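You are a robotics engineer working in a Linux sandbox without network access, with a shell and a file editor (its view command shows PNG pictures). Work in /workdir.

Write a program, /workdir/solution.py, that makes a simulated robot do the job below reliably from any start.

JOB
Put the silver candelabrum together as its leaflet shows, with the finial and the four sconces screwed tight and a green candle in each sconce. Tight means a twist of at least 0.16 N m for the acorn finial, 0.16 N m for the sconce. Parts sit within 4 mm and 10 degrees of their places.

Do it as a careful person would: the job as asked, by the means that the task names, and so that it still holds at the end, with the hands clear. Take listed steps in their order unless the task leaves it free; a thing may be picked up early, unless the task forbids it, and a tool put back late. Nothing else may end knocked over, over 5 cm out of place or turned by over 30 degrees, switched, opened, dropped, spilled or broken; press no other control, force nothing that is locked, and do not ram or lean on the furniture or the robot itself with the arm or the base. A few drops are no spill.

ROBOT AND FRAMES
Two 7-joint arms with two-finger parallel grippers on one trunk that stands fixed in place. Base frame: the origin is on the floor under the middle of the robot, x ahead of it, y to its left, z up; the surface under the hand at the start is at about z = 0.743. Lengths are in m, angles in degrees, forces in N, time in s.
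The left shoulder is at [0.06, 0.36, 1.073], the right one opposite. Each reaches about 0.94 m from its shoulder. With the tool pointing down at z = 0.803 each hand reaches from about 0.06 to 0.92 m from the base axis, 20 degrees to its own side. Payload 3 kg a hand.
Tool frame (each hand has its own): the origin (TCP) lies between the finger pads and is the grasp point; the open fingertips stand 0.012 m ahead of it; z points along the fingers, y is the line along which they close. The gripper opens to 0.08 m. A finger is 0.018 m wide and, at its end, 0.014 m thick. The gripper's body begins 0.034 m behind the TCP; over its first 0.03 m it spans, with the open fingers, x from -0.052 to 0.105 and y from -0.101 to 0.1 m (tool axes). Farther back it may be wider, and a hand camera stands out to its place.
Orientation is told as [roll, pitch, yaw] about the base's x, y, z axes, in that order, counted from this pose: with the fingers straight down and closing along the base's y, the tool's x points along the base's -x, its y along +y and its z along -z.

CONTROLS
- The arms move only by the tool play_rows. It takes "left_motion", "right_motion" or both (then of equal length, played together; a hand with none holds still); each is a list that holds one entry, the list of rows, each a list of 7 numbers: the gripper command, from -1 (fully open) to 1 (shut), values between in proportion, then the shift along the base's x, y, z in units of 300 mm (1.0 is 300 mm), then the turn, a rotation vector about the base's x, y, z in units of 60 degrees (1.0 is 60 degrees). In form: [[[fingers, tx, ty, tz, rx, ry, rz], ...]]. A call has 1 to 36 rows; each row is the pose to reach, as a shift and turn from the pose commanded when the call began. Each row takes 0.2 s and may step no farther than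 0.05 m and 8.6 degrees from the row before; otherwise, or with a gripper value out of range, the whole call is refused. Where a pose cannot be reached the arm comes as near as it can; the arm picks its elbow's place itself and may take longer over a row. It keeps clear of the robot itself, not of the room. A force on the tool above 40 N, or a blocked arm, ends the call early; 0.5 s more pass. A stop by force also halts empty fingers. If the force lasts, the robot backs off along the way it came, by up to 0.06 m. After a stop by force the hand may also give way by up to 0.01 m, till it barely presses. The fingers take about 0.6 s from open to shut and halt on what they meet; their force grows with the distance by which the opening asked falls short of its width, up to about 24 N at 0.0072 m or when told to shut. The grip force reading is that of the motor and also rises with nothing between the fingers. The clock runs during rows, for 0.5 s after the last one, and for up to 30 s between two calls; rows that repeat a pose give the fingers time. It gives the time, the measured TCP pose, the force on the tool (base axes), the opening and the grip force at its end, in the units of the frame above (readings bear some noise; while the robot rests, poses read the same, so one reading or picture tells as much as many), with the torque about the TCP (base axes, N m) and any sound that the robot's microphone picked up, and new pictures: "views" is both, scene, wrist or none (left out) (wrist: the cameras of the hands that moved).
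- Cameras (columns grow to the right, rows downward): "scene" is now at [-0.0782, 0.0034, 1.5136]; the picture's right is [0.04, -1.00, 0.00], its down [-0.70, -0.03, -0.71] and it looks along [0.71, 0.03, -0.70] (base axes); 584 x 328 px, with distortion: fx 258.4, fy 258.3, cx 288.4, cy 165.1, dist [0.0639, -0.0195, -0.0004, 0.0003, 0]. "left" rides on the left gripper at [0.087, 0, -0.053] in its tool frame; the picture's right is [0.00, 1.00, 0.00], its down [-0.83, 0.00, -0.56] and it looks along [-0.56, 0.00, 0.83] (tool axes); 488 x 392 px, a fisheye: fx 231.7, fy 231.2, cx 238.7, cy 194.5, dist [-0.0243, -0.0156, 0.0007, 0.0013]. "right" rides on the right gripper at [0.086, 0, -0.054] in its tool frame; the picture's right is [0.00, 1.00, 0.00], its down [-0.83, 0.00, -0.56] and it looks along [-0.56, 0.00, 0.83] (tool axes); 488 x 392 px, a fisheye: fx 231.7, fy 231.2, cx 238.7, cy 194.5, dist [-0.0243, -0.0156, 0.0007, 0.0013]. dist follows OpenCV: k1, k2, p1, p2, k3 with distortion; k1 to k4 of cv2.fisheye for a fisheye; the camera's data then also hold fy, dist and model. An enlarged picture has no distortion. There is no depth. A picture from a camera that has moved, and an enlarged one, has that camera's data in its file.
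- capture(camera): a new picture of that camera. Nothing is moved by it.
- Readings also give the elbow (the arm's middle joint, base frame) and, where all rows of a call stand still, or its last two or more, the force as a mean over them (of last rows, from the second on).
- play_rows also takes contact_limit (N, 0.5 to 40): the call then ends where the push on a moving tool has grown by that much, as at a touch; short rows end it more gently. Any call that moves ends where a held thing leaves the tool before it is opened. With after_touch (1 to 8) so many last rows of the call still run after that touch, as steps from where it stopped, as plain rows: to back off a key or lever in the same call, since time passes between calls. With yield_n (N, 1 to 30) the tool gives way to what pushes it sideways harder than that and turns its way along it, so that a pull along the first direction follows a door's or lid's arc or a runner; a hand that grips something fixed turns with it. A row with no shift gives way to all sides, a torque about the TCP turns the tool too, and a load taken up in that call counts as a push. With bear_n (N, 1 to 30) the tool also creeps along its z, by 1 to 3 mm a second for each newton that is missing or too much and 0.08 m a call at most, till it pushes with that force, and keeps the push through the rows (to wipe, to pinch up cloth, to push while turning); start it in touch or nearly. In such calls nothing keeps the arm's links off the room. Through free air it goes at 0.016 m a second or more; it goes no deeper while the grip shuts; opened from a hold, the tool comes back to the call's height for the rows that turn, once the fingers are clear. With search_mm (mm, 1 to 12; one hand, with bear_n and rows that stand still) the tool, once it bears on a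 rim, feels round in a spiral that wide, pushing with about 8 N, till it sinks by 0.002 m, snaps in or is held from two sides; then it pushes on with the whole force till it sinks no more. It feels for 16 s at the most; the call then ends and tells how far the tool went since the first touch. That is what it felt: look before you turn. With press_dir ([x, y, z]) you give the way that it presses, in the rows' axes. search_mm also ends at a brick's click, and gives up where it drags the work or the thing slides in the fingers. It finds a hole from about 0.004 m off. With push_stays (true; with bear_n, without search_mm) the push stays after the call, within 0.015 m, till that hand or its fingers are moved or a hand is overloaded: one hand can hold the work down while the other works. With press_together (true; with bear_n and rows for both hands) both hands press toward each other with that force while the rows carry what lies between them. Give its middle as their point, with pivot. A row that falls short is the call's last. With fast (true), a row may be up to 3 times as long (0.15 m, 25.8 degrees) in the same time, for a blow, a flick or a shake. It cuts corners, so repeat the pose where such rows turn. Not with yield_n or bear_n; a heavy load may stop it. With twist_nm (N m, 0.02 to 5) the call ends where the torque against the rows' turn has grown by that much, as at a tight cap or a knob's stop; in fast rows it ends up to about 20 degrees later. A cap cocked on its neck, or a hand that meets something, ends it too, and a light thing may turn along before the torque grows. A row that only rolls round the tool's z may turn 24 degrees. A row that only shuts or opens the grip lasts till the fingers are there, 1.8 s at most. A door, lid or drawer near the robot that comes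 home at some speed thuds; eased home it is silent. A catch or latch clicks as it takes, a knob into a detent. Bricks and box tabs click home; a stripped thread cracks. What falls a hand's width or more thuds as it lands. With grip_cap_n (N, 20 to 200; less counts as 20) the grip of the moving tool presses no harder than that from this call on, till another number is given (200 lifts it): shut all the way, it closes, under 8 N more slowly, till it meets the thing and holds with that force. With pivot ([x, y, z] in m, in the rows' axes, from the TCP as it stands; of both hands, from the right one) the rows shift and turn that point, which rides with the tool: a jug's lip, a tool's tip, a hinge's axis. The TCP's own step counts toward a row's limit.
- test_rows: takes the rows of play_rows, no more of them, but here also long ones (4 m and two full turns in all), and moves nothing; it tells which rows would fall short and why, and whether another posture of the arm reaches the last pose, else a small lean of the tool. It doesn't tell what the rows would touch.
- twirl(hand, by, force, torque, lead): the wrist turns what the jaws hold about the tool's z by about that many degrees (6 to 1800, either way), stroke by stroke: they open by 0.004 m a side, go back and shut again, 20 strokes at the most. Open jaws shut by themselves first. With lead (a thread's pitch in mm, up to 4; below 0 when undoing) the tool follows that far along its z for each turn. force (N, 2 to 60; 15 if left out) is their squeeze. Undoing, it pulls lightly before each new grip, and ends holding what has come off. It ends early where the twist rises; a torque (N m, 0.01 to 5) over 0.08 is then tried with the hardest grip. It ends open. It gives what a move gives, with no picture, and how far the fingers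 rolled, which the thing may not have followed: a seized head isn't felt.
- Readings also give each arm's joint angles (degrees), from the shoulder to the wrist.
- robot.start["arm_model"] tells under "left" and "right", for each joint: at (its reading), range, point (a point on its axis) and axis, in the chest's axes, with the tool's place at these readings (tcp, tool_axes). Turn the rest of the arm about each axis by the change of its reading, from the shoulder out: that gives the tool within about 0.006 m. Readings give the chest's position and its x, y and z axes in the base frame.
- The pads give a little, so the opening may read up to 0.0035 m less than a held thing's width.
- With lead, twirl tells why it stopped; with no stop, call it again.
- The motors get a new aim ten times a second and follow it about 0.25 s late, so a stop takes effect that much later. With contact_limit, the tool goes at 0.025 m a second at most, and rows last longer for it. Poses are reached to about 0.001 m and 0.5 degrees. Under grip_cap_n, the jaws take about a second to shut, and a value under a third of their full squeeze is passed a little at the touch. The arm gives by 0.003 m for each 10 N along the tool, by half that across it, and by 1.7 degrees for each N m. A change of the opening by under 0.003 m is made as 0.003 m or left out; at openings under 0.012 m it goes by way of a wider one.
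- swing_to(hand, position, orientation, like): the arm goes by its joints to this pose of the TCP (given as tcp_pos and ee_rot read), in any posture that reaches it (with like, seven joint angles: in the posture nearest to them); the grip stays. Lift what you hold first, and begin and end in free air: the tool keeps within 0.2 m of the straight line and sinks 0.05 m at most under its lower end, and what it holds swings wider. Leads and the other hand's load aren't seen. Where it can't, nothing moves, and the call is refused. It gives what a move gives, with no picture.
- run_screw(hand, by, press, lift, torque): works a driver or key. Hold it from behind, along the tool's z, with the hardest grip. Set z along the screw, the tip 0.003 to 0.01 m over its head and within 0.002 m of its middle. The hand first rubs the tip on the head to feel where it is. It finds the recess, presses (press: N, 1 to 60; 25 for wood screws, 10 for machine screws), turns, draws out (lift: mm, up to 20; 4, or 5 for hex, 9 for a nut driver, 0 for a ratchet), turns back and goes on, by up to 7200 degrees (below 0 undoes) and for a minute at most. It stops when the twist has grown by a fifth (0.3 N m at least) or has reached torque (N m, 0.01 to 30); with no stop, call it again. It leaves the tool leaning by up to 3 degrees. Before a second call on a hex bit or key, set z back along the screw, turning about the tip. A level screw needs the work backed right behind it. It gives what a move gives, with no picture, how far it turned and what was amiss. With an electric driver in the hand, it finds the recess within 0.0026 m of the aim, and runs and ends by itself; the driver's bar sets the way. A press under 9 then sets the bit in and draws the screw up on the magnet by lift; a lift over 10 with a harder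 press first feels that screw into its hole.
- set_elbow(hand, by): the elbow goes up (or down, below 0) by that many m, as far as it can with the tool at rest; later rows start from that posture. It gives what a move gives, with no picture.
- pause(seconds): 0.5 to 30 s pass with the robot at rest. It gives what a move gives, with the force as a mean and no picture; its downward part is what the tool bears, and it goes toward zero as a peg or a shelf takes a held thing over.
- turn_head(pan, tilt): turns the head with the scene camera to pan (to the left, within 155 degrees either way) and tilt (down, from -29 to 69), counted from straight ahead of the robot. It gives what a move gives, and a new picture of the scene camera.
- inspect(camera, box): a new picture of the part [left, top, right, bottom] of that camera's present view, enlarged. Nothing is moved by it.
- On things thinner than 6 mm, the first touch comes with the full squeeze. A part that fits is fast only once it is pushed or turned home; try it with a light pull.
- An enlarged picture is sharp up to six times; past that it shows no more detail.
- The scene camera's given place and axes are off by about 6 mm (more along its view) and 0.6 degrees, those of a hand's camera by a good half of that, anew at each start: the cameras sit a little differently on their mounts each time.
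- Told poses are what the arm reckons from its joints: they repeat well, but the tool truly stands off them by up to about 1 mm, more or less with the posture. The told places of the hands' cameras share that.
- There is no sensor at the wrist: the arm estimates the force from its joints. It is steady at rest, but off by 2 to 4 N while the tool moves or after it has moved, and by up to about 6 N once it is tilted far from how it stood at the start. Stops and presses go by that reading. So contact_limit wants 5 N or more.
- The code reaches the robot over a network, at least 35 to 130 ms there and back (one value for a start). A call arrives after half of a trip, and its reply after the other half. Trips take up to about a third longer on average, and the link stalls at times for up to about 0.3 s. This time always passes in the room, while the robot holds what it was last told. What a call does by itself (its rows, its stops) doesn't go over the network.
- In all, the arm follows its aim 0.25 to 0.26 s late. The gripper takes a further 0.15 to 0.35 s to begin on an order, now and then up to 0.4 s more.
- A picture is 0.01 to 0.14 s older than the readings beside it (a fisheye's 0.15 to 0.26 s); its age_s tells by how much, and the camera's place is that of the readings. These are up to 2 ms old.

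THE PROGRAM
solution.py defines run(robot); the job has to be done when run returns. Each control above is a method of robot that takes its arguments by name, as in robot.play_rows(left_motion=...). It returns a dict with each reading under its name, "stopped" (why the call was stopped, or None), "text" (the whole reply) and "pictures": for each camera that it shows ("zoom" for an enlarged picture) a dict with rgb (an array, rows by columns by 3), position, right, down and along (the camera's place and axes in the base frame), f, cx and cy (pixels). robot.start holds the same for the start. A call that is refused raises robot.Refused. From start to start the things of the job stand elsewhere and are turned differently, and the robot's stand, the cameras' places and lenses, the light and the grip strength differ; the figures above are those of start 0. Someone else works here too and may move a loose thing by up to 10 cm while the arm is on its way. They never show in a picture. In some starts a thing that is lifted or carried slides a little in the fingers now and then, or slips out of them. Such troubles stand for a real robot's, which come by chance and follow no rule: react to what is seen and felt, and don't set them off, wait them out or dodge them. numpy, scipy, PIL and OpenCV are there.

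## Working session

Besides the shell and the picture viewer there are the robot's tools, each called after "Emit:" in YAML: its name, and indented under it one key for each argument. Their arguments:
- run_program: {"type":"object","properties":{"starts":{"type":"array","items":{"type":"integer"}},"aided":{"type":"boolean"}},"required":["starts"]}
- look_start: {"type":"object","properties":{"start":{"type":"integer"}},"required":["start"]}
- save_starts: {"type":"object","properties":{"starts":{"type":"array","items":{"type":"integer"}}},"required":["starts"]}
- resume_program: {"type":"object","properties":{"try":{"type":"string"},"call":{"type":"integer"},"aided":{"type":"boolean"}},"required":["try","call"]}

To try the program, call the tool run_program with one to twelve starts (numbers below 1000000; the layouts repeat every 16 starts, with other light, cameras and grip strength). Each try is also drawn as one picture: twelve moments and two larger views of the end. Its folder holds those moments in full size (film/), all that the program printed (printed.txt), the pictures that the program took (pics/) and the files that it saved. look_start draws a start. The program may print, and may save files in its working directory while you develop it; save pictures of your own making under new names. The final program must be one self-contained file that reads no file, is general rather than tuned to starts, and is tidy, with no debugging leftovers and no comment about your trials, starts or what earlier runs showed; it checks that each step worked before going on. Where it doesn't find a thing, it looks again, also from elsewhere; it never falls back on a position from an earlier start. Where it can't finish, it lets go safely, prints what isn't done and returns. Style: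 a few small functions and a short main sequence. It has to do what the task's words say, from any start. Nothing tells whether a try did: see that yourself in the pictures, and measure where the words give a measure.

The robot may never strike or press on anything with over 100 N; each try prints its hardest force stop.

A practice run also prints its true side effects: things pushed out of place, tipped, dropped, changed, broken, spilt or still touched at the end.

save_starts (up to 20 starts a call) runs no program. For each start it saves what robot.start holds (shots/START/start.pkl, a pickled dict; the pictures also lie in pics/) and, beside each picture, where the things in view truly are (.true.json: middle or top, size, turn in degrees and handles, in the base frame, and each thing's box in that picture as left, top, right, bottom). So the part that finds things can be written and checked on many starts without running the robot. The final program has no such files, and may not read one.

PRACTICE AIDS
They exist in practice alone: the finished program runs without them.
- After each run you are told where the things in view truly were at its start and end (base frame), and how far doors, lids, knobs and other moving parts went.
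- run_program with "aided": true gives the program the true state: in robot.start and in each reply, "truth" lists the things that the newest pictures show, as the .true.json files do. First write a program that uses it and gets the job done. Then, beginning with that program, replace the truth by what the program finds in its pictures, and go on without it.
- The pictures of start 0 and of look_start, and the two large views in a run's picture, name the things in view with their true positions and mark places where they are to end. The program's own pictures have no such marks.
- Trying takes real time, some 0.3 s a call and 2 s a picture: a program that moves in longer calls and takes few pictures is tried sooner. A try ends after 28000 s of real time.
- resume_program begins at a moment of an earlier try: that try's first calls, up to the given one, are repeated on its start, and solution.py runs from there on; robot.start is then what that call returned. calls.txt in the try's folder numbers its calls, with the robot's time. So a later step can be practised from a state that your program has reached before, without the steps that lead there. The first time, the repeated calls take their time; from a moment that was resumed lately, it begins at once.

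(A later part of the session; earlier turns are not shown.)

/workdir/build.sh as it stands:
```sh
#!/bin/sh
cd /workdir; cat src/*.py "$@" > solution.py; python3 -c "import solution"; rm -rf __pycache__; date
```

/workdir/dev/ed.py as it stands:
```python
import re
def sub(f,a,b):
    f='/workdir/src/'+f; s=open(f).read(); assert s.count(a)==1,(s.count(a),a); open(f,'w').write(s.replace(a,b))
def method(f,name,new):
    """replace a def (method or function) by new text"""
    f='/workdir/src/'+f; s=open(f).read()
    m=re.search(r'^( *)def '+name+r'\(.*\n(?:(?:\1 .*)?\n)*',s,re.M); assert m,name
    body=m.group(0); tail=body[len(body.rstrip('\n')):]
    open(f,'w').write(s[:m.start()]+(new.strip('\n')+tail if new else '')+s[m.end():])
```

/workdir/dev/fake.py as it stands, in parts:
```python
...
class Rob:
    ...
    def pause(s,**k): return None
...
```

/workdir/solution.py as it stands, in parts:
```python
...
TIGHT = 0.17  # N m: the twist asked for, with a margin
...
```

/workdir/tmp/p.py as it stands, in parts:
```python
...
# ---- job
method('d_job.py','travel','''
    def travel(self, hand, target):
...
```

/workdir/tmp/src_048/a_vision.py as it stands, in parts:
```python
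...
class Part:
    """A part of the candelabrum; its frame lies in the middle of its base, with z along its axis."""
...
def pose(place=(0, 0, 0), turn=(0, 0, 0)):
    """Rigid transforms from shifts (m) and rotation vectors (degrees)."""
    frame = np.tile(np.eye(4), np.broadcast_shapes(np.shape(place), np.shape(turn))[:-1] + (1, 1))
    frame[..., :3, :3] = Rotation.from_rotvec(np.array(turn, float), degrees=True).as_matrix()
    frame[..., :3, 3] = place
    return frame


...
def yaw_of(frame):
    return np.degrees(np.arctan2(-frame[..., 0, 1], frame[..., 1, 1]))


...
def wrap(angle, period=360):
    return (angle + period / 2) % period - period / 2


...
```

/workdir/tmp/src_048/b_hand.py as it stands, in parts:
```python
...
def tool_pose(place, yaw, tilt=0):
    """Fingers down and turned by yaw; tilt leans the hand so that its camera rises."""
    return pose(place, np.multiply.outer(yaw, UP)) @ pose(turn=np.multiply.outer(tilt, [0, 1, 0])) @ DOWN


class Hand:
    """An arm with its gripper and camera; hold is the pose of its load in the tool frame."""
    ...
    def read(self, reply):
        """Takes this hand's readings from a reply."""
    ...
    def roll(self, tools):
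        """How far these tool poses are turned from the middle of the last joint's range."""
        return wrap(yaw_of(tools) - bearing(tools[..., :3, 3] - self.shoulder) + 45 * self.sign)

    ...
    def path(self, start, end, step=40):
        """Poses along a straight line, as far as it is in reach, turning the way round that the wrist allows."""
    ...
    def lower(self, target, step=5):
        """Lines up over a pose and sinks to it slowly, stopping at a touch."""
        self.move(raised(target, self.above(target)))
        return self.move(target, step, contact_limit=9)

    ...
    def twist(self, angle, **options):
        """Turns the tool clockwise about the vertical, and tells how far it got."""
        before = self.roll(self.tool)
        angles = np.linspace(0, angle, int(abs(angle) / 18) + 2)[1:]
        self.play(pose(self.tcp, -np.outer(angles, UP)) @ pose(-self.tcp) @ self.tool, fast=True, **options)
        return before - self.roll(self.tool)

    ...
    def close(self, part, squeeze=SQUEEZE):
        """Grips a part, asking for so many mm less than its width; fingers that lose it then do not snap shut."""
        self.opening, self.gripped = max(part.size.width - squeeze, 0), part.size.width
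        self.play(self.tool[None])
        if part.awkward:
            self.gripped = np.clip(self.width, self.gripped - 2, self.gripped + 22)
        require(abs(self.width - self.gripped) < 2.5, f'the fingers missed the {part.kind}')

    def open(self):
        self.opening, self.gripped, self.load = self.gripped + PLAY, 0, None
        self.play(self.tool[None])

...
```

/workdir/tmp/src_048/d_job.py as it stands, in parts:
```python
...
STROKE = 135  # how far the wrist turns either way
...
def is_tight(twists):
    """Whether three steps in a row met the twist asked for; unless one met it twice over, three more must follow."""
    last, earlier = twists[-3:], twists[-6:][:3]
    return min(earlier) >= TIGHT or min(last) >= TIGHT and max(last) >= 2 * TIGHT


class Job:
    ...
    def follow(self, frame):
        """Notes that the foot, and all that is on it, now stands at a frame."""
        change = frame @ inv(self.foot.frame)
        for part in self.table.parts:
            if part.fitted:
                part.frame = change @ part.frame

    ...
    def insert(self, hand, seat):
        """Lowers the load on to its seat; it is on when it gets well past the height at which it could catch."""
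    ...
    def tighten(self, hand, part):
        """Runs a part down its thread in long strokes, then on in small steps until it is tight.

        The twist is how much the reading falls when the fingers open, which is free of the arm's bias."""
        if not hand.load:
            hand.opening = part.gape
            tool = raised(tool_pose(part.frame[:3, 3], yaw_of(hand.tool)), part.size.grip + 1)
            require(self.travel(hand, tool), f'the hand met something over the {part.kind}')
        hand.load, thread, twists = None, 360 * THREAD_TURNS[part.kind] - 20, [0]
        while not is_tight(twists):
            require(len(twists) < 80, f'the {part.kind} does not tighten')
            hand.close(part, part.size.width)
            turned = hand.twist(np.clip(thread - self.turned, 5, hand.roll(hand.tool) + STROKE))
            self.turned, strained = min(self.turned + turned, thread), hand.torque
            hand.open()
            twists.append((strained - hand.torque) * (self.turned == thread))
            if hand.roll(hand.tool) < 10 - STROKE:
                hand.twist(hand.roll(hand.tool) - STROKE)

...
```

Emit:
resume_program:
  try: "048_start52004"
  call: 716
  aided: true

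```text
start 52004: the program ran to its end; ended at 1462 s after 229 calls; force stops 1, the hardest at 40 N; side effects: none; picture: runs/049_start52004/film.png
truly, at the start (base frame, m): candelabrum foot middle [0.517, 0.513, 0.818], turned -62.0 degrees; baluster stem middle [0.355, 0.568, 0.783], turned -74.0 degrees; four-armed branch middle [0.437, 0.735, 0.77], turned -72.0 degrees; drip pan middle [0.414, 0.432, 0.753], turned -64.0 degrees; green candle middle [0.588, 0.224, 0.803], turned -58.0 degrees; drip pan middle [0.586, 0.417, 0.753], turned -46.0 degrees; green candle middle [0.639, 0.256, 0.803], turned -58.0 degrees; drip pan middle [0.646, 0.463, 0.753], turned -51.0 degrees; green candle middle [0.69, 0.287, 0.803], turned -58.0 degrees; drip pan middle [0.631, 0.602, 0.753], turned -78.0 degrees; green candle middle [0.741, 0.319, 0.803], turned -58.0 degrees; acorn finial middle [0.305, 0.635, 0.767], turned -32.0 degrees; sconce middle [0.548, 0.292, 0.767], turned -35.0 degrees; sconce middle [0.6, 0.35, 0.767], turned -64.0 degrees; sconce middle [0.705, 0.422, 0.767], turned -33.0 degrees; sconce middle [0.753, 0.458, 0.767], turned -32.0 degrees
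truly, at the end (base frame, m): candelabrum foot middle [0.52, 0.551, 0.818], turned -50.0 degrees; baluster stem middle [0.52, 0.551, 0.813], turned -18.0 degrees; four-armed branch middle [0.52, 0.551, 0.87], turned -44.0 degrees; drip pan middle [0.604, 0.552, 0.889], turned -12.0 degrees; green candle middle [0.588, 0.224, 0.803], turned -58.0 degrees; drip pan middle [0.436, 0.549, 0.889], turned 67.0 degrees; green candle middle [0.639, 0.256, 0.803], turned -58.0 degrees; drip pan middle [0.522, 0.467, 0.889], turned -1.0 degrees; green candle middle [0.69, 0.287, 0.803], turned -58.0 degrees; drip pan middle [0.519, 0.636, 0.889], turned -26.0 degrees; green candle middle [0.741, 0.319, 0.803], turned -58.0 degrees; acorn finial middle [0.52, 0.551, 0.897], turned -5.0 degrees; sconce middle [0.435, 0.55, 0.905], turned -103.0 degrees; sconce middle [0.521, 0.466, 0.905], turned 88.0 degrees; sconce middle [0.605, 0.552, 0.905], turned 61.0 degrees; sconce middle [0.519, 0.636, 0.905], turned 11.0 degrees
finial -0.10@0 0.25@1 0.17@4 0.16@8 0.11@12 0.07@16 0.04@20 0.01@24 -0.01@28
sconce 0.06@4 0.08@8 0.04@12 0.03@16 0.00@20 0.00@24 -0.01@27 -0.02@32 -0.01@36
sconce 0.30@4 0.23@6 0.17@9 0.08@13 -0.19@15 0.06@19 0.01@24 -0.01@28 0.01@32
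sconce 0.26@2 0.23@6 0.16@10 0.08@14 0.03@18 0.01@22 0.02@26 0.00@30 -0.01@34
sconce 0.34@4 0.31@7 0.19@11 0.10@14 0.16@16 0.03@16 0.10@16 0.04@15 -0.05@16
```

Emit:
resume_program:
  try: "048_start52011"
  call: 732
  aided: true

```text
start 52011: the program ran to its end; ended at 1535 s after 229 calls; force stops 0; side effects: none; picture: runs/050_start52011/film.png
truly, at the start (base frame, m): candelabrum foot middle [0.776, -0.011, 0.815], turned -101.0 degrees; baluster stem middle [0.589, 0.034, 0.779], turned -73.0 degrees; four-armed branch middle [0.837, 0.168, 0.766], turned -99.0 degrees; drip pan middle [0.635, -0.05, 0.749], turned -96.0 degrees; green candle middle [0.64, -0.275, 0.799], turned -95.0 degrees; drip pan middle [0.688, -0.132, 0.749], turned -84.0 degrees; green candle middle [0.7, -0.281, 0.799], turned -95.0 degrees; drip pan middle [0.775, -0.132, 0.749], turned -130.0 degrees; green candle middle [0.76, -0.287, 0.799], turned -95.0 degrees; drip pan middle [0.895, -0.104, 0.749], turned -73.0 degrees; green candle middle [0.819, -0.292, 0.799], turned -95.0 degrees; acorn finial middle [0.716, 0.107, 0.763], turned -102.0 degrees; sconce middle [0.547, -0.175, 0.763], turned -93.0 degrees; sconce middle [0.676, -0.194, 0.763], turned -71.0 degrees; sconce middle [0.762, -0.211, 0.763], turned -117.0 degrees; sconce middle [0.858, -0.213, 0.763], turned -113.0 degrees
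truly, at the end (base frame, m): candelabrum foot middle [0.599, -0.553, 0.815], turned -162.0 degrees; baluster stem middle [0.599, -0.553, 0.809], turned -149.0 degrees; four-armed branch middle [0.6, -0.553, 0.866], turned 110.0 degrees; drip pan middle [0.676, -0.588, 0.885], turned -129.0 degrees; green candle middle [0.64, -0.275, 0.799], turned -95.0 degrees; drip pan middle [0.565, -0.629, 0.885], turned 153.0 degrees; green candle middle [0.7, -0.281, 0.799], turned -95.0 degrees; drip pan middle [0.523, -0.517, 0.885], turned 126.0 degrees; green candle middle [0.76, -0.287, 0.799], turned -95.0 degrees; drip pan middle [0.634, -0.476, 0.885], turned -115.0 degrees; green candle middle [0.819, -0.292, 0.799], turned -95.0 degrees; acorn finial middle [0.599, -0.553, 0.893], turned -167.0 degrees; sconce middle [0.677, -0.588, 0.901], turned -113.0 degrees; sconce middle [0.564, -0.63, 0.901], turned -22.0 degrees; sconce middle [0.522, -0.517, 0.902], turned 49.0 degrees; sconce middle [0.635, -0.476, 0.901], turned -48.0 degrees
finial 0.53@1 0.29@4 0.26@8 0.17@12 0.16@15 0.18@19 0.09@23 0.07@27 0.00@31
sconce 0.18@3 0.22@6 0.13@9 0.05@13 0.00@17 -0.03@21 -0.02@25 0.01@29 0.00@33
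sconce 0.48@2 0.37@5 0.29@10 0.24@13 0.12@18 0.01@22 0.02@25 0.00@30 -0.03@34
sconce 0.36@-1 0.26@0 0.32@0 0.41@3 0.28@7 0.21@13 0.11@17 0.00@82 0.20@86
sconce 0.32@1 0.47@1 0.40@5 0.34@6 0.30@10 0.19@15 0.09@20 -0.02@24 -0.04@29
```

```bash
cd /workdir && ./build.sh && md5sum solution.py tmp/solution_048.py
```

```text
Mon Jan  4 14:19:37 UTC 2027
9b4c558a6166780efc6c463dfc9b96d6  solution.py
9b4c558a6166780efc6c463dfc9b96d6  tmp/solution_048.py
```

```bash
cd /workdir && awk '$1>=548 && $1<=717 {printf "%s:%.1f%s ", $1, $2-p, ($4=="play_rows"?"":"("$4")")} {p=$2}' runs/048_start52004/calls.txt; echo; echo; awk '{printf "%s:%.1f%s ", $1, $2-p, ($4=="play_rows"?"":substr($4,1,1))} {p=$2}' runs/049_start52004/calls.txt | tail -c 2400; echo; cat runs/049_start52004/printed.txt | tail -3; head -5 runs/049_start52004/calls.txt; grep -v "s play_rows$\|s inspect$\|s capture$\|s pause$" runs/049_start52004/calls.txt | head
```

```text
548:2.7 549:4.0 550:0.1(inspect) 551:1.7 552:2.6 553:1.2 554:3.3 555:2.1 556:0.8 557:2.6 558:1.0 559:3.8 560:1.9 561:4.6 562:1.9 563:3.8 564:1.7 565:4.5 566:1.9 567:3.8 568:1.7 569:3.8 570:1.2 571:3.9 572:1.7 573:1.5 574:1.4 575:1.2 576:0.8 577:1.1 578:1.1 579:0.8 580:1.2 581:1.6 582:0.8 583:1.2 584:1.4 585:0.8 586:1.2 587:1.7 588:0.8 589:1.0 590:1.7 591:0.7 592:1.2 593:2.0 594:0.8 595:1.2 596:1.7 597:0.8 598:1.0 599:1.2 600:0.8 601:1.0 602:1.4 603:1.0 604:1.0 605:1.7 606:0.8 607:1.2 608:1.2 609:0.8 610:1.0 611:1.7 612:0.7 613:1.2 614:1.7 615:0.8 616:1.0 617:1.5 618:0.8 619:1.2 620:1.7 621:0.7 622:1.3 623:1.3 624:0.8 625:1.0 626:1.9 627:0.8 628:1.2 629:1.2 630:0.8 631:1.2 632:1.6 633:0.8 634:1.2 635:1.7 636:0.9 637:1.2 638:1.7 639:0.8 640:1.2 641:1.7 642:0.8 643:1.0 644:1.7 645:0.8 646:1.2 647:1.7 648:0.8 649:1.0 650:1.3 651:0.8 652:1.2 653:1.4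 654:0.8 655:1.0 656:1.7 657:0.8 658:1.2 659:1.7 660:0.8 661:1.4 662:1.7 663:0.8 664:1.2 665:1.7 666:0.8 667:1.4 668:1.7 669:0.8 670:1.1 671:1.7 672:0.8 673:1.2 674:1.7 675:0.8 676:1.2 677:1.1 678:0.8 679:1.2 680:1.4 681:0.8 682:1.4 683:1.1 684:0.8 685:1.7 686:1.1 687:0.8 688:1.6 689:1.8 690:0.7 691:1.7 692:3.5 693:1.7 694:0.9 695:1.0 696:1.7 697:0.7 698:1.2 699:1.9 700:0.8 701:1.2 702:1.9 703:0.8 704:1.0 705:1.7 706:0.7 707:1.2 708:1.9 709:0.8 710:1.2 711:1.4 712:0.8 713:1.0 714:2.0 715:2.4 716:0.1(inspect) 717:3.7 

3:1.4 654:0.8 655:1.0 656:1.7 657:0.8 658:1.2 659:1.7 660:0.8 661:1.4 662:1.7 663:0.8 664:1.2 665:1.7 666:0.8 667:1.4 668:1.7 669:0.8 670:1.1 671:1.7 672:0.8 673:1.2 674:1.7 675:0.8 676:1.2 677:1.1 678:0.8 679:1.2 680:1.4 681:0.8 682:1.4 683:1.1 684:0.8 685:1.7 686:1.1 687:0.8 688:1.6 689:1.8 690:0.7 691:1.7 692:3.5 693:1.7 694:0.9 695:1.0 696:1.7 697:0.7 698:1.2 699:1.9 700:0.8 701:1.2 702:1.9 703:0.8 704:1.0 705:1.7 706:0.7 707:1.2 708:1.9 709:0.8 710:1.2 711:1.4 712:0.8 713:1.0 714:2.0 715:2.4 716:0.1i 717:1.1p 718:2.2 719:1.2 720:0.1c 721:1.0 722:1.1p 723:2.6 724:1.2 725:0.1c 726:1.4 727:1.2 728:1.6 729:1.2 730:1.2 731:0.8 732:1.2 733:0.0c 734:1.3 735:0.8 736:1.2 737:0.1c 738:1.4 739:0.8 740:1.0 741:0.2c 742:1.2 743:0.8 744:1.2 745:0.0c 746:1.2 747:0.9 748:1.2 749:0.0c 750:1.2 751:0.8 752:1.2 753:0.1c 754:1.2 755:0.8 756:1.2 757:0.1c 758:1.4 759:0.8 760:0.9 761:0.2c 762:1.0 763:0.8 764:1.2 765:0.1c 766:1.0 767:1.0p 768:1.6 769:1.8 770:0.1c 771:1.2 772:1.2 773:1.6 774:1.2 775:1.7 776:0.8 777:1.2 778:0.1c 779:1.2 780:0.8 781:1.2 782:0.1c 783:1.2 784:0.7 785:1.0 786:0.1c 787:1.7 788:0.8 789:1.2 790:0.1c 791:1.2 792:0.8 793:1.2 794:0.1c 795:1.7 796:0.8 797:1.0 798:0.1c 799:1.7 800:0.8 801:1.2 802:0.1c 803:1.6 804:0.8 805:1.4 806:0.1c 807:1.3 808:0.8 809:1.2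 810:0.1c 811:0.8 812:1.1p 813:2.4 814:1.2 815:0.1c 816:1.2 817:1.3 818:1.6 819:1.2 820:1.2 821:0.7 822:1.2 823:0.1c 824:1.7 825:0.8 826:1.2 827:0.1c 828:1.7 829:0.8 830:1.0 831:0.0c 832:1.7 833:0.8 834:1.2 835:0.1c 836:1.7 837:0.9 838:1.2 839:0.1c 840:1.7 841:0.8 842:1.2 843:0.1c 844:1.2 845:0.8 846:1.0 847:0.1c 848:1.7 849:0.8 850:1.6 851:0.1c 852:1.7 853:0.8 854:1.6 855:0.1c 856:0.8 857:1.1p 858:2.6 859:1.2 860:0.1c 861:1.5 862:1.2 863:1.7 864:1.2 865:1.7 866:0.7 867:1.2 868:0.1c 869:1.7 870:0.8 871:1.8 872:0.1c 873:1.7 874:0.8 875:1.0 876:0.1c 877:1.8 878:1.0 879:1.2 880:0.1c 881:1.6 882:0.8 883:1.2 884:0.1c 885:1.2 886:0.8 887:1.3 888:0.1c 889:1.7 890:0.8 891:1.2 892:0.0c 893:1.7 894:0.8 895:1.2 896:0.1c 897:1.7 898:0.8 899:1.0 900:0.1c 901:0.8 902:1.1p 903:2.4 904:1.2 905:0.1c 906:1.4 907:1.1 908:1.6 909:1.2 910:1.7 911:0.9 912:1.2 913:0.1c 914:1.7 915:0.9 916:1.2 917:0.1c 918:1.2 919:0.8 920:1.4 921:0.1c 922:1.2 923:0.8 924:1.0 925:0.1c 926:1.7 927:0.9 928:2.0 929:0.1c 930:1.7 931:0.8 932:1.0 933:0.1c 934:1.2 935:0.8 936:1.2 937:0.1c 938:1.6 939:0.8 940:1.3 941:0.0c 942:1.7 943:0.8 944:1.1 945:0.1c 
sconce 0.30@4 0.23@6 0.17@9 0.08@13 -0.19@15 0.06@19 0.01@24 -0.01@28 0.01@32
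sconce 0.26@2 0.23@6 0.16@10 0.08@14 0.03@18 0.01@22 0.02@26 0.00@30 -0.01@34
sconce 0.34@4 0.31@7 0.19@11 0.10@14 0.16@16 0.03@16 0.10@16 0.04@15 -0.05@16
1 1.2 s pause
2 2.3 s pause
3 6.3 s play_rows
4 10.8 s play_rows
5 10.9 s inspect
77 158.0 s set_elbow
```

```bash
cd /workdir && cat > dev/e20.py <<'E'

def run(robot):
    class Wrap:
        def __getattr__(s,n): return getattr(robot,n)
    r=robot.pause(seconds=0.5); side='right' if r['right_tcp_pos'][2]<r['left_tcp_pos'][2] else 'left'
    w=Wrap(); w.start=dict(r,pictures=robot.capture(camera=side)['pictures'])
    hand=Hand(w,side); part=Part('sconce',pose()); F=open('strokes.txt','w')
    def now():
        T=robot.capture(camera=side)['truth']; key=[k for k in T[0] if 'yaw' in k or 'turn' in k][0]
        t=min((t for t in T if t['name']=='sconce'),key=lambda t:norm(t['centre']-hand.tcp))
        b,f=[([t[key] for t in T if n in t['name']]+[np.nan])[0] for n in('branch','foot')]
        return f"a{wrap(b-t[key]):.0f} b{b:.0f} f{f:.0f} t{t['tilt']} {np.round((t['centre']-hand.tcp)*1e3).astype(int)}"
    def stroke(angle):
        hand.close(part,30); c,wd=hand.torque,hand.width
        turned=hand.twist(angle); s,stop=hand.torque,hand.stopped
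        hand.open()
        print(f"{turned:.0f} {c:.2f} {s:.2f} {hand.torque:.2f} ={s-hand.torque:.2f} w{wd:.1f}",now(),'STOP'*bool(stop),file=F,flush=True)
        return turned,s-hand.torque
    print(now(),hand.joints,file=F)
    thread,twists,total=1060,[0],0
    while not is_tight(twists) and len(twists)<90:
        turned,t=stroke(np.clip(thread-total,5,hand.roll(hand.tool)+STROKE))
        total=min(total+turned,thread); twists.append(t*(total==thread))
        if hand.roll(hand.tool)<10-STROKE: hand.twist(hand.roll(hand.tool)-STROKE)
    print('undo',file=F)
    for _ in range(8): stroke(-4)
E
./build.sh dev/e20.py
```

```text
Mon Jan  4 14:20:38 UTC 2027
```

Emit:
resume_program:
  try: "048_start52004"
  call: 557
  aided: true

```text
start 52004: the program ran to its end; ended at 1145 s after 100 calls; force stops 0; side effects: none; picture: runs/051_start52004/film.png
truly, at the start (base frame, m): candelabrum foot middle [0.517, 0.513, 0.818], turned -62.0 degrees; baluster stem middle [0.355, 0.568, 0.783], turned -74.0 degrees; four-armed branch middle [0.437, 0.735, 0.77], turned -72.0 degrees; drip pan middle [0.414, 0.432, 0.753], turned -64.0 degrees; green candle middle [0.588, 0.224, 0.803], turned -58.0 degrees; drip pan middle [0.586, 0.417, 0.753], turned -46.0 degrees; green candle middle [0.639, 0.256, 0.803], turned -58.0 degrees; drip pan middle [0.646, 0.463, 0.753], turned -51.0 degrees; green candle middle [0.69, 0.287, 0.803], turned -58.0 degrees; drip pan middle [0.631, 0.602, 0.753], turned -78.0 degrees; green candle middle [0.741, 0.319, 0.803], turned -58.0 degrees; acorn finial middle [0.305, 0.635, 0.767], turned -32.0 degrees; sconce middle [0.548, 0.292, 0.767], turned -35.0 degrees; sconce middle [0.6, 0.35,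 0.767], turned -64.0 degrees; sconce middle [0.705, 0.422, 0.767], turned -33.0 degrees; sconce middle [0.753, 0.458, 0.767], turned -32.0 degrees
truly, at the end (base frame, m): candelabrum foot middle [0.502, 0.556, 0.818], turned -79.0 degrees; baluster stem middle [0.502, 0.556, 0.813], turned -48.0 degrees; four-armed branch middle [0.502, 0.556, 0.87], turned -80.0 degrees; drip pan middle [0.57, 0.507, 0.889], turned -47.0 degrees; green candle middle [0.588, 0.224, 0.803], turned -58.0 degrees; drip pan middle [0.433, 0.605, 0.889], turned 32.0 degrees; green candle middle [0.639, 0.256, 0.803], turned -58.0 degrees; drip pan middle [0.454, 0.487, 0.889], turned -37.0 degrees; green candle middle [0.69, 0.287, 0.803], turned -58.0 degrees; drip pan middle [0.55, 0.626, 0.889], turned -62.0 degrees; green candle middle [0.741, 0.319, 0.803], turned -58.0 degrees; acorn finial middle [0.502, 0.556, 0.897], turned -67.0 degrees; sconce middle [0.432, 0.604, 0.905], turned -168.0 degrees; sconce middle [0.453, 0.486, 0.905], turned 21.0 degrees; sconce middle [0.571, 0.508, 0.905], turned 5.0 degrees; sconce middle [0.55, 0.626, 0.905], turned -40.0 degrees
```

```bash
cd /workdir && ./build.sh; cat runs/051*/strokes.txt
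```

```text
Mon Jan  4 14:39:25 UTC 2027
a88 b-79 f-79 t1 [-1  0 -8] [-12.4, -3.0, -21.0, 147.7, -1.7, 34.5, -178.8]
-0 -0.13 -0.14 -0.14 =0.00 w30.2 a88 b-79 f-79 t0 [ -1   0 -12] 
270 -0.05 -0.05 -0.04 =-0.01 w28.9 a-5 b-80 f-79 t0 [  0   0 -13] 
271 -0.05 -0.03 -0.04 =0.01 w30.4 a-95 b-80 f-79 t0 [ -1   0 -14] 
270 -0.12 -0.06 -0.06 =0.00 w29.1 a175 b-80 f-79 t0 [ -1   0 -14] 
250 -0.07 -0.09 -0.12 =0.03 w29.6 a65 b-80 f-79 t0 [ -1   1 -15] 
5 -0.07 -0.13 -0.11 =-0.02 w29.6 a70 b-80 f-79 t0 [ -1   0 -15] 
5 -0.11 -0.09 -0.11 =0.02 w29.6 a75 b-80 f-79 t0 [  0   0 -15] 
5 -0.10 -0.07 -0.11 =0.04 w29.6 a80 b-80 f-79 t0 [  0   0 -15] 
5 -0.07 0.10 -0.04 =0.14 w28.9 a85 b-80 f-79 t0 [ -1   0 -14] 
5 -0.02 0.21 -0.05 =0.26 w28.9 a90 b-80 f-79 t0 [ -1   0 -14] 
4 0.00 0.21 -0.07 =0.28 w28.9 a92 b-80 f-79 t0 [  0   0 -14] 
4 -0.07 0.19 -0.04 =0.23 w29.3 a92 b-80 f-79 t0 [  0   0 -14] 
5 -0.05 0.09 -0.09 =0.18 w29.6 a92 b-80 f-79 t0 [  0   0 -14] 
5 -0.09 -0.02 -0.18 =0.16 w29.6 a92 b-80 f-79 t0 [ -1   1 -14] 
5 -0.16 -0.07 0.04 =-0.11 w29.6 a92 b-80 f-79 t0 [ -1   2 -15] 
undo
-3 0.00 -0.33 -0.06 =-0.27 w29.3 a92 b-80 f-79 t0 [ -1   1 -15] 
-4 -0.07 -0.27 -0.06 =-0.21 w29.6 a92 b-80 f-79 t0 [ -1   1 -15] 
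-4 -0.06 -0.26 -0.10 =-0.16 w29.6 a92 b-80 f-79 t0 [  0   0 -15] 
-4 -0.09 -0.16 -0.08 =-0.08 w29.6 a92 b-80 f-79 t0 [  0   0 -15] 
-4 -0.05 -0.13 -0.07 =-0.06 w29.5 a92 b-80 f-79 t0 [ -1   1 -15] 
-4 -0.06 -0.01 -0.03 =0.02 w29.3 a92 b-80 f-79 t0 [ -1   1 -15] 
-4 -0.01 -0.31 -0.16 =-0.15 w28.9 a92 b-80 f-79 t0 [ -1   1 -15] 
-4 -0.17 -0.32 -0.12 =-0.20 w28.3 a88 b-80 f-79 t0 [ -1   1 -14] 
```

```bash
cd /workdir && python3 - <<'E'
s=open('dev/e20.py').read()
s=s[:s.index("    print(now(),hand.joints")]+'''    hand.opening=46
    hand.lower(tool_pose([0.4325,0.605,0.919],yaw_of(hand.tool)))
    print(now(),hand.joints,file=F)
    for _ in range(14): stroke(-2.5)
    print('again',file=F)
    for _ in range(12): stroke(3)
'''
open('dev/e21.py','w').write(s)
E
./build.sh dev/e21.py
```

```text
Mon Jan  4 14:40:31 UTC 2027
```

Emit:
resume_program:
  try: "048_start52004"
  call: 716
  aided: true

```text
start 52004: the program ran to its end; ended at 1341 s after 109 calls; force stops 0; side effects: none; picture: runs/052_start52004/film.png
truly, at the start (base frame, m): candelabrum foot middle [0.517, 0.513, 0.818], turned -62.0 degrees; baluster stem middle [0.355, 0.568, 0.783], turned -74.0 degrees; four-armed branch middle [0.437, 0.735, 0.77], turned -72.0 degrees; drip pan middle [0.414, 0.432, 0.753], turned -64.0 degrees; green candle middle [0.588, 0.224, 0.803], turned -58.0 degrees; drip pan middle [0.586, 0.417, 0.753], turned -46.0 degrees; green candle middle [0.639, 0.256, 0.803], turned -58.0 degrees; drip pan middle [0.646, 0.463, 0.753], turned -51.0 degrees; green candle middle [0.69, 0.287, 0.803], turned -58.0 degrees; drip pan middle [0.631, 0.602, 0.753], turned -78.0 degrees; green candle middle [0.741, 0.319, 0.803], turned -58.0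 degrees; acorn finial middle [0.305, 0.635, 0.767], turned -32.0 degrees; sconce middle [0.548, 0.292, 0.767], turned -35.0 degrees; sconce middle [0.6, 0.35, 0.767], turned -64.0 degrees; sconce middle [0.705, 0.422, 0.767], turned -33.0 degrees; sconce middle [0.753, 0.458, 0.767], turned -32.0 degrees
truly, at the end (base frame, m): candelabrum foot middle [0.501, 0.555, 0.818], turned -80.0 degrees; baluster stem middle [0.502, 0.556, 0.813], turned -49.0 degrees; four-armed branch middle [0.501, 0.556, 0.87], turned -81.0 degrees; drip pan middle [0.57, 0.506, 0.889], turned -48.0 degrees; green candle middle [0.588, 0.224, 0.803], turned -58.0 degrees; drip pan middle [0.433, 0.606, 0.889], turned 30.0 degrees; green candle middle [0.639, 0.256, 0.803], turned -58.0 degrees; drip pan middle [0.453, 0.487, 0.889], turned -38.0 degrees; green candle middle [0.69, 0.287, 0.803], turned -58.0 degrees; drip pan middle [0.551, 0.625, 0.889], turned -63.0 degrees; green candle middle [0.741, 0.319, 0.803], turned -58.0 degrees; acorn finial middle [0.501, 0.555, 0.897], turned -68.0 degrees; sconce middle [0.432, 0.605, 0.905], turned -178.0 degrees; sconce middle [0.452, 0.487, 0.905], turned 20.0 degrees; sconce middle [0.57, 0.506, 0.905], turned 4.0 degrees; sconce middle [0.551, 0.625, 0.905], turned -41.0 degrees
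```

```bash
cd /workdir && ./build.sh; cat runs/052*/strokes.txt
```

```text
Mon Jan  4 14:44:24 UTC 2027
a94 b-80 f-79 t0 [  0  -1 -14] [-13.1, -2.6, -20.5, 147.2, -1.4, 35.3, 0.6]
-3 0.06 -0.02 0.01 =-0.03 w29.3 a95 b-80 f-80 t0 [ -1   0 -14] 
-2 0.06 0.03 -0.01 =0.04 w29.1 a94 b-81 f-80 t0 [ -1   0 -14] 
-2 -0.03 -0.19 -0.04 =-0.15 w28.7 a94 b-81 f-80 t0 [ -1   0 -14] 
-2 -0.01 -0.38 -0.05 =-0.33 w28.3 a94 b-80 f-80 t0 [ -1   0 -14] 
-2 -0.04 -0.40 -0.15 =-0.25 w28.5 a92 b-80 f-80 t0 [ -1   0 -14] 
-2 -0.15 -0.32 -0.10 =-0.22 w28.5 a89 b-80 f-80 t0 [ -1   0 -14] 
-2 -0.10 -0.24 -0.05 =-0.19 w28.5 a87 b-80 f-80 t0 [ -1   0 -14] 
-2 -0.07 -0.17 -0.06 =-0.11 w28.5 a84 b-80 f-80 t0 [ -1   0 -14] 
-2 -0.09 -0.20 -0.10 =-0.10 w28.5 a82 b-80 f-80 t0 [ -1   0 -14] 
-2 -0.13 -0.14 -0.12 =-0.02 w28.5 a80 b-80 f-80 t0 [ -1   0 -14] 
-3 -0.11 -0.08 -0.06 =-0.02 w28.5 a77 b-80 f-80 t0 [  0   0 -14] 
-2 -0.07 -0.12 -0.12 =0.00 w28.5 a75 b-80 f-80 t0 [  0   0 -14] 
-2 -0.12 -0.10 -0.09 =-0.01 w28.5 a72 b-80 f-80 t0 [  0   0 -14] 
-3 -0.09 -0.07 -0.06 =-0.01 w28.5 a70 b-80 f-80 t0 [  0   0 -14] 
again
3 -0.07 -0.05 -0.06 =0.01 w28.5 a72 b-80 f-80 t0 [  0   0 -14] 
3 -0.07 0.02 0.01 =0.01 w28.5 a76 b-80 f-80 t0 [  0   0 -14] 
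3 0.00 0.05 0.01 =0.04 w28.5 a78 b-80 f-80 t0 [  0   0 -14] 
3 -0.02 0.10 0.03 =0.07 w28.5 a81 b-80 f-80 t0 [  0   0 -14] 
3 0.03 0.03 -0.07 =0.10 w28.5 a84 b-80 f-80 t0 [ -1   0 -14] 
3 -0.07 0.10 -0.08 =0.18 w28.5 a87 b-80 f-80 t0 [ -1   0 -14] 
3 -0.09 0.11 -0.14 =0.25 w28.3 a89 b-80 f-80 t0 [ -1   0 -14] 
3 -0.13 0.13 -0.16 =0.29 w28.3 a91 b-80 f-80 t0 [ -1   0 -14] 
2 -0.14 0.21 -0.13 =0.34 w28.3 a94 b-80 f-80 t0 [ -1   0 -14] 
3 -0.12 0.28 -0.09 =0.37 w28.5 a96 b-80 f-80 t0 [ -1   0 -14] 
2 -0.07 0.27 -0.14 =0.41 w28.5 a97 b-81 f-80 t0 [ -1   0 -14] 
2 -0.14 0.18 -0.08 =0.26 w28.7 a97 b-81 f-80 t0 [  0   0 -14] 
```

```bash
cd /workdir && cat > dev/seqs.py <<'E'
import glob,re,numpy as np
S=[]
for f in sorted(glob.glob('runs/0[234]*/trace.txt')):
    L=open(f).read().split('\n')
    for i,l in enumerate(L):
        if 'TIGHT' in l:
            v=[(float(a),float(b)) for a,b in re.findall(r'(-?\d+\.\d\d)/(\d+\.\d)',l)]
            if len(v)>5: S.append((f[5:-10],l.split()[3],l.split()[0],v,[x[:14] for x in L[max(0,i-3):i] if 'passed its limit' in x]))
if __name__=='__main__':
  print(len(S),'sequences',sum(len(s[3]) for s in S),'strokes')
  for r,k,c,v,st in S:
    t=np.array([a for a,b in v]); n0=9 if k=='finial' else 5
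    odd=any(t[i]>=0.25 and len(t[i+1:i+8])==7 and (t[i+1:i+8]<0.13).all() for i in range(n0,len(t))) or abs(t).max()>0.75 or st
    if odd: print(r,k,c,st,' '.join(f'{a*100:.0f}' for a in t))
E
python3 dev/seqs.py
```

```text
275 sequences 3736 strokes
042_start300 sconce [605 ['[546 1092s]   '] -9 -3 6 -2 8 0 4 17 7 -4 -3 -2 -2 -2 -2 -2 -2 -3 1 8 -11 0 5 -3 -2 9 23 33
047_start420 finial [263 ['[217 445s]   S'] 2 10 -2 21 2 1 -5 -7 5 -3 -2 -2 8 -7 -3 9 7 -1 15 4 18 0 14 23 17 21 28 5 3
```

```bash
cd /workdir && awk '$1>=541 && $1<=550' runs/042_start300/joints.txt; grep -h "TIGHT sconce 28" runs/042_start300/trace.txt | sed 's/0\.\([0-9][0-9]\)\//\1\//g'; python3 dev/past.py '042_start300'; python3 - <<'E'
import sys; sys.path.insert(0,'dev'); sys.dont_write_bytecode=True
from seqs import *
for r,k,c,v,st in S:
    t=np.array([a for a,b in v]); n0=9 if k=='finial' else 5
    if any(t[i]>=0.17 and len(t[i+1:i+7])==6 and (t[i+1:i+7]<0.11).all() for i in range(n0,len(t))): print(r,k,c,' '.join(f'{a*100:.0f}/{b}' for a,b in v))
E
```

```text
541 play_ r [ 0.529 -0.51   0.9  ] [ 0  0 -9] [-10   7  -8 139   2  34 -10] [-0.8, -1.3, 0.4] 0.0461
542 play_ r [ 0.529 -0.51   0.9  ] [ 0  0 -9] [-10   7  -8 139   2  34 -10] [-1.0, -1.4, 0.2] 0.029
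543 play_ r [ 0.529 -0.51   0.9  ] [  0   0 -15] [-10   7  -8 139   2  34  -5] [-5.1, 1.3, 0.1] 0.029
544 play_ r [ 0.529 -0.51   0.9  ] [  0   0 -15] [ -9   7  -8 139   2  34  -4] [-2.0, 0.7, -0.6] 0.046
545 play_ r [ 0.529 -0.51   0.9  ] [  0   0 -15] [ -9   7  -8 139   2  34  -4] [-2.1, 0.8, -0.5] 0.0291
546 play_ r [ 0.528 -0.509  0.9  ] [  0   0 -16] [ -9   7  -8 139   3  34  -4] [-0.2, 1.2, 0.8] 0.0297
547 play_ r [ 0.528 -0.51   0.9  ] [  0   0 -16] [-10   7  -8 139   3  34  -4] [-0.2, -1.4, -0.1] 0.0456
548 play_ r [ 0.528 -0.509  0.9  ] [  0   0 -16] [ -9   7  -8 139   3  34  -4] [-3.1, -0.6, 0.5] 0.0296
549 play_ r [ 0.528 -0.509  0.9  ] [  0   0 -22] [ -9   7  -9 139   3  34   2] [-1.1, 1.0, -1.0] 0.0296
550 play_ r [ 0.528 -0.51   0.899] [  0   0 -22] [ -9   7  -9 139   3  34   2] [-0.7, -0.7, 0.2] 0.0456
[605 1165s] TIGHT sconce 28 [-0.5  0.4 -0.3] -09/29.3 -03/30.2 06/29.1 -02/30.2 08/29.1 00/29.1 04/29.1 17/29.0 07/29.7 -04/29.6 -03/29.6 -02/29.6 -02/29.6 -02/29.6 -02/29.5 -02/29.5 -02/29.5 -03/29.5 01/29.5 08/29.4 -11/29.1 00/29.1 05/29.1 -03/30.2 -02/30.1 09/30.1 23/30.1 33/30.1
042_start300  fi 14  sc 10  sc 8  sc 7  sc 10
041_start341 sconce [810 10/28.6 -8/30.2 -8/29.1 1/30.2 4/29.4 -18/29.4 12/29.4 18/29.4 10/29.4 -1/29.4 15/29.4 -3/29.4 37/29.4 8/29.1 -10/29.1 0/29.1 3/29.1 2/28.9 1/28.9 15/28.9 20/28.9 -3/28.9 3/28.9 0/28.9 9/28.9 0/28.9 -9/28.9 -16/28.9 12/28.9 11/28.9 -6/28.9 3/28.9 2/28.9 -2/28.9 2/28.9 -14/28.9 6/28.9 9/29.6 37/29.6 17/29.1 39/29.1
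042_start300 sconce [605 -9/29.3 -3/30.2 6/29.1 -2/30.2 8/29.1 0/29.1 4/29.1 17/29.0 7/29.7 -4/29.6 -3/29.6 -2/29.6 -2/29.6 -2/29.6 -2/29.5 -2/29.5 -2/29.5 -3/29.5 1/29.5 8/29.4 -11/29.1 0/29.1 5/29.1 -3/30.2 -2/30.1 9/30.1 23/30.1 33/30.1
042_start389 sconce [686 -4/30.3 2/28.9 8/30.3 -2/29.2 -13/30.3 -1/29.2 0/29.2 -2/29.2 -3/29.2 0/29.2 3/29.2 1/30.0 -1/30.0 0/29.6 0/29.6 1/29.6 1/29.6 0/29.6 5/29.6 4/29.6 5/30.0 2/30.0 2/29.6 -3/29.6 0/29.2 -7/29.2 -3/29.2 1/28.5 1/28.5 -1/28.5 -4/28.1 1/28.1 1/28.5 -5/28.1 8/28.1 21/28.5 3/29.2 5/29.2 -2/29.2 4/29.2 -2/29.2 3/29.2 1/29.2 -7/29.2 3/29.2 -5/29.2 -1/29.2 3/29.2 -1/29.2 -5/29.2 4/29.2 1/28.1 1/28.1 1/28.1 3/28.1 14/28.1 18/28.1 25/28.1 32/28.5
```

```bash
cd /workdir && python3 - <<'E'
import sys; sys.path.insert(0,'dev'); sys.dont_write_bytecode=True
from ed import *
sub('d_job.py','''    """Whether three steps in a row met the twist asked for; unless one met it twice over, three more must follow."""
    last, earlier = twists[-3:], twists[-6:][:3]
    return min(earlier) >= TIGHT or min(last) >= TIGHT and max(last) >= 2 * TIGHT
''','''    """Whether the last steps met the twist asked for: three of them amply, or many where the fingers slide round."""
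    met = np.array(twists) >= TIGHT
    return met[-3:].all() and max(twists[-3:]) >= 2 * TIGHT or met[-2:].all() and met[-20:].sum() >= 6
''')
sub('d_job.py','''            self.turned, strained = min(self.turned + turned, thread), hand.torque
            hand.open()
            twists.append((strained - hand.torque) * (self.turned == thread))
''','''            self.turned = min(self.turned + turned, thread)
            strained, counts = hand.torque, self.turned == thread and not hand.stopped
            hand.open()
            twists.append(strained - hand.torque if counts else 0)
''')
E
cat src/*.py | awk 'length>120'; ./build.sh; python3 - <<'E'
import sys; sys.path[:0]=['dev','.']; sys.dont_write_bytecode=True
from seqs import *
from solution import is_tight
early=late=same=0
for r,k,c,v,st in S:
    if r[:3] not in('043','047'): continue
    n0=8 if k=='finial' else 4
    t=[0]*n0+[a for a,b in v][n0:]
    n=next((i for i in range(1,len(t)+1) if is_tight(t[:i])),None)
    if n is None: late+=1
    elif n==len(t): same+=1
    else: early+=1; print(r,k,n,len(t),t[n-6:n],t[n:n+3])
print(early,same,late)
E
./build.sh dev/hooks.py
```

```text
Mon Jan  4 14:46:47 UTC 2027
043_start313 finial 16 17 [0.03, 0.06, 0.11, 0.17, 0.24, 0.38] [0.34]
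043_start314 finial 24 57 [0.2, -0.01, 0.05, 0.01, 0.23, 0.24] [0.15, 0.16, 0.1]
043_start373 sconce 12 14 [0.04, 0.02, 0.22, 0.25, 0.17, 0.7] [0.43, 0.35]
047_start407 sconce 11 13 [-0.01, 0.05, 0.05, 0.17, 0.26, 0.34] [0.25, 0.39]
047_start415 sconce 9 10 [0, 0.0, 0.16, 0.27, 0.33, 0.34] [0.48]
047_start421 sconce 13 16 [0.04, 0.0, 0.12, 0.25, 0.34, 0.2] [0.14, 0.47, 0.44]
6 90 14
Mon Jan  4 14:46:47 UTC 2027
```

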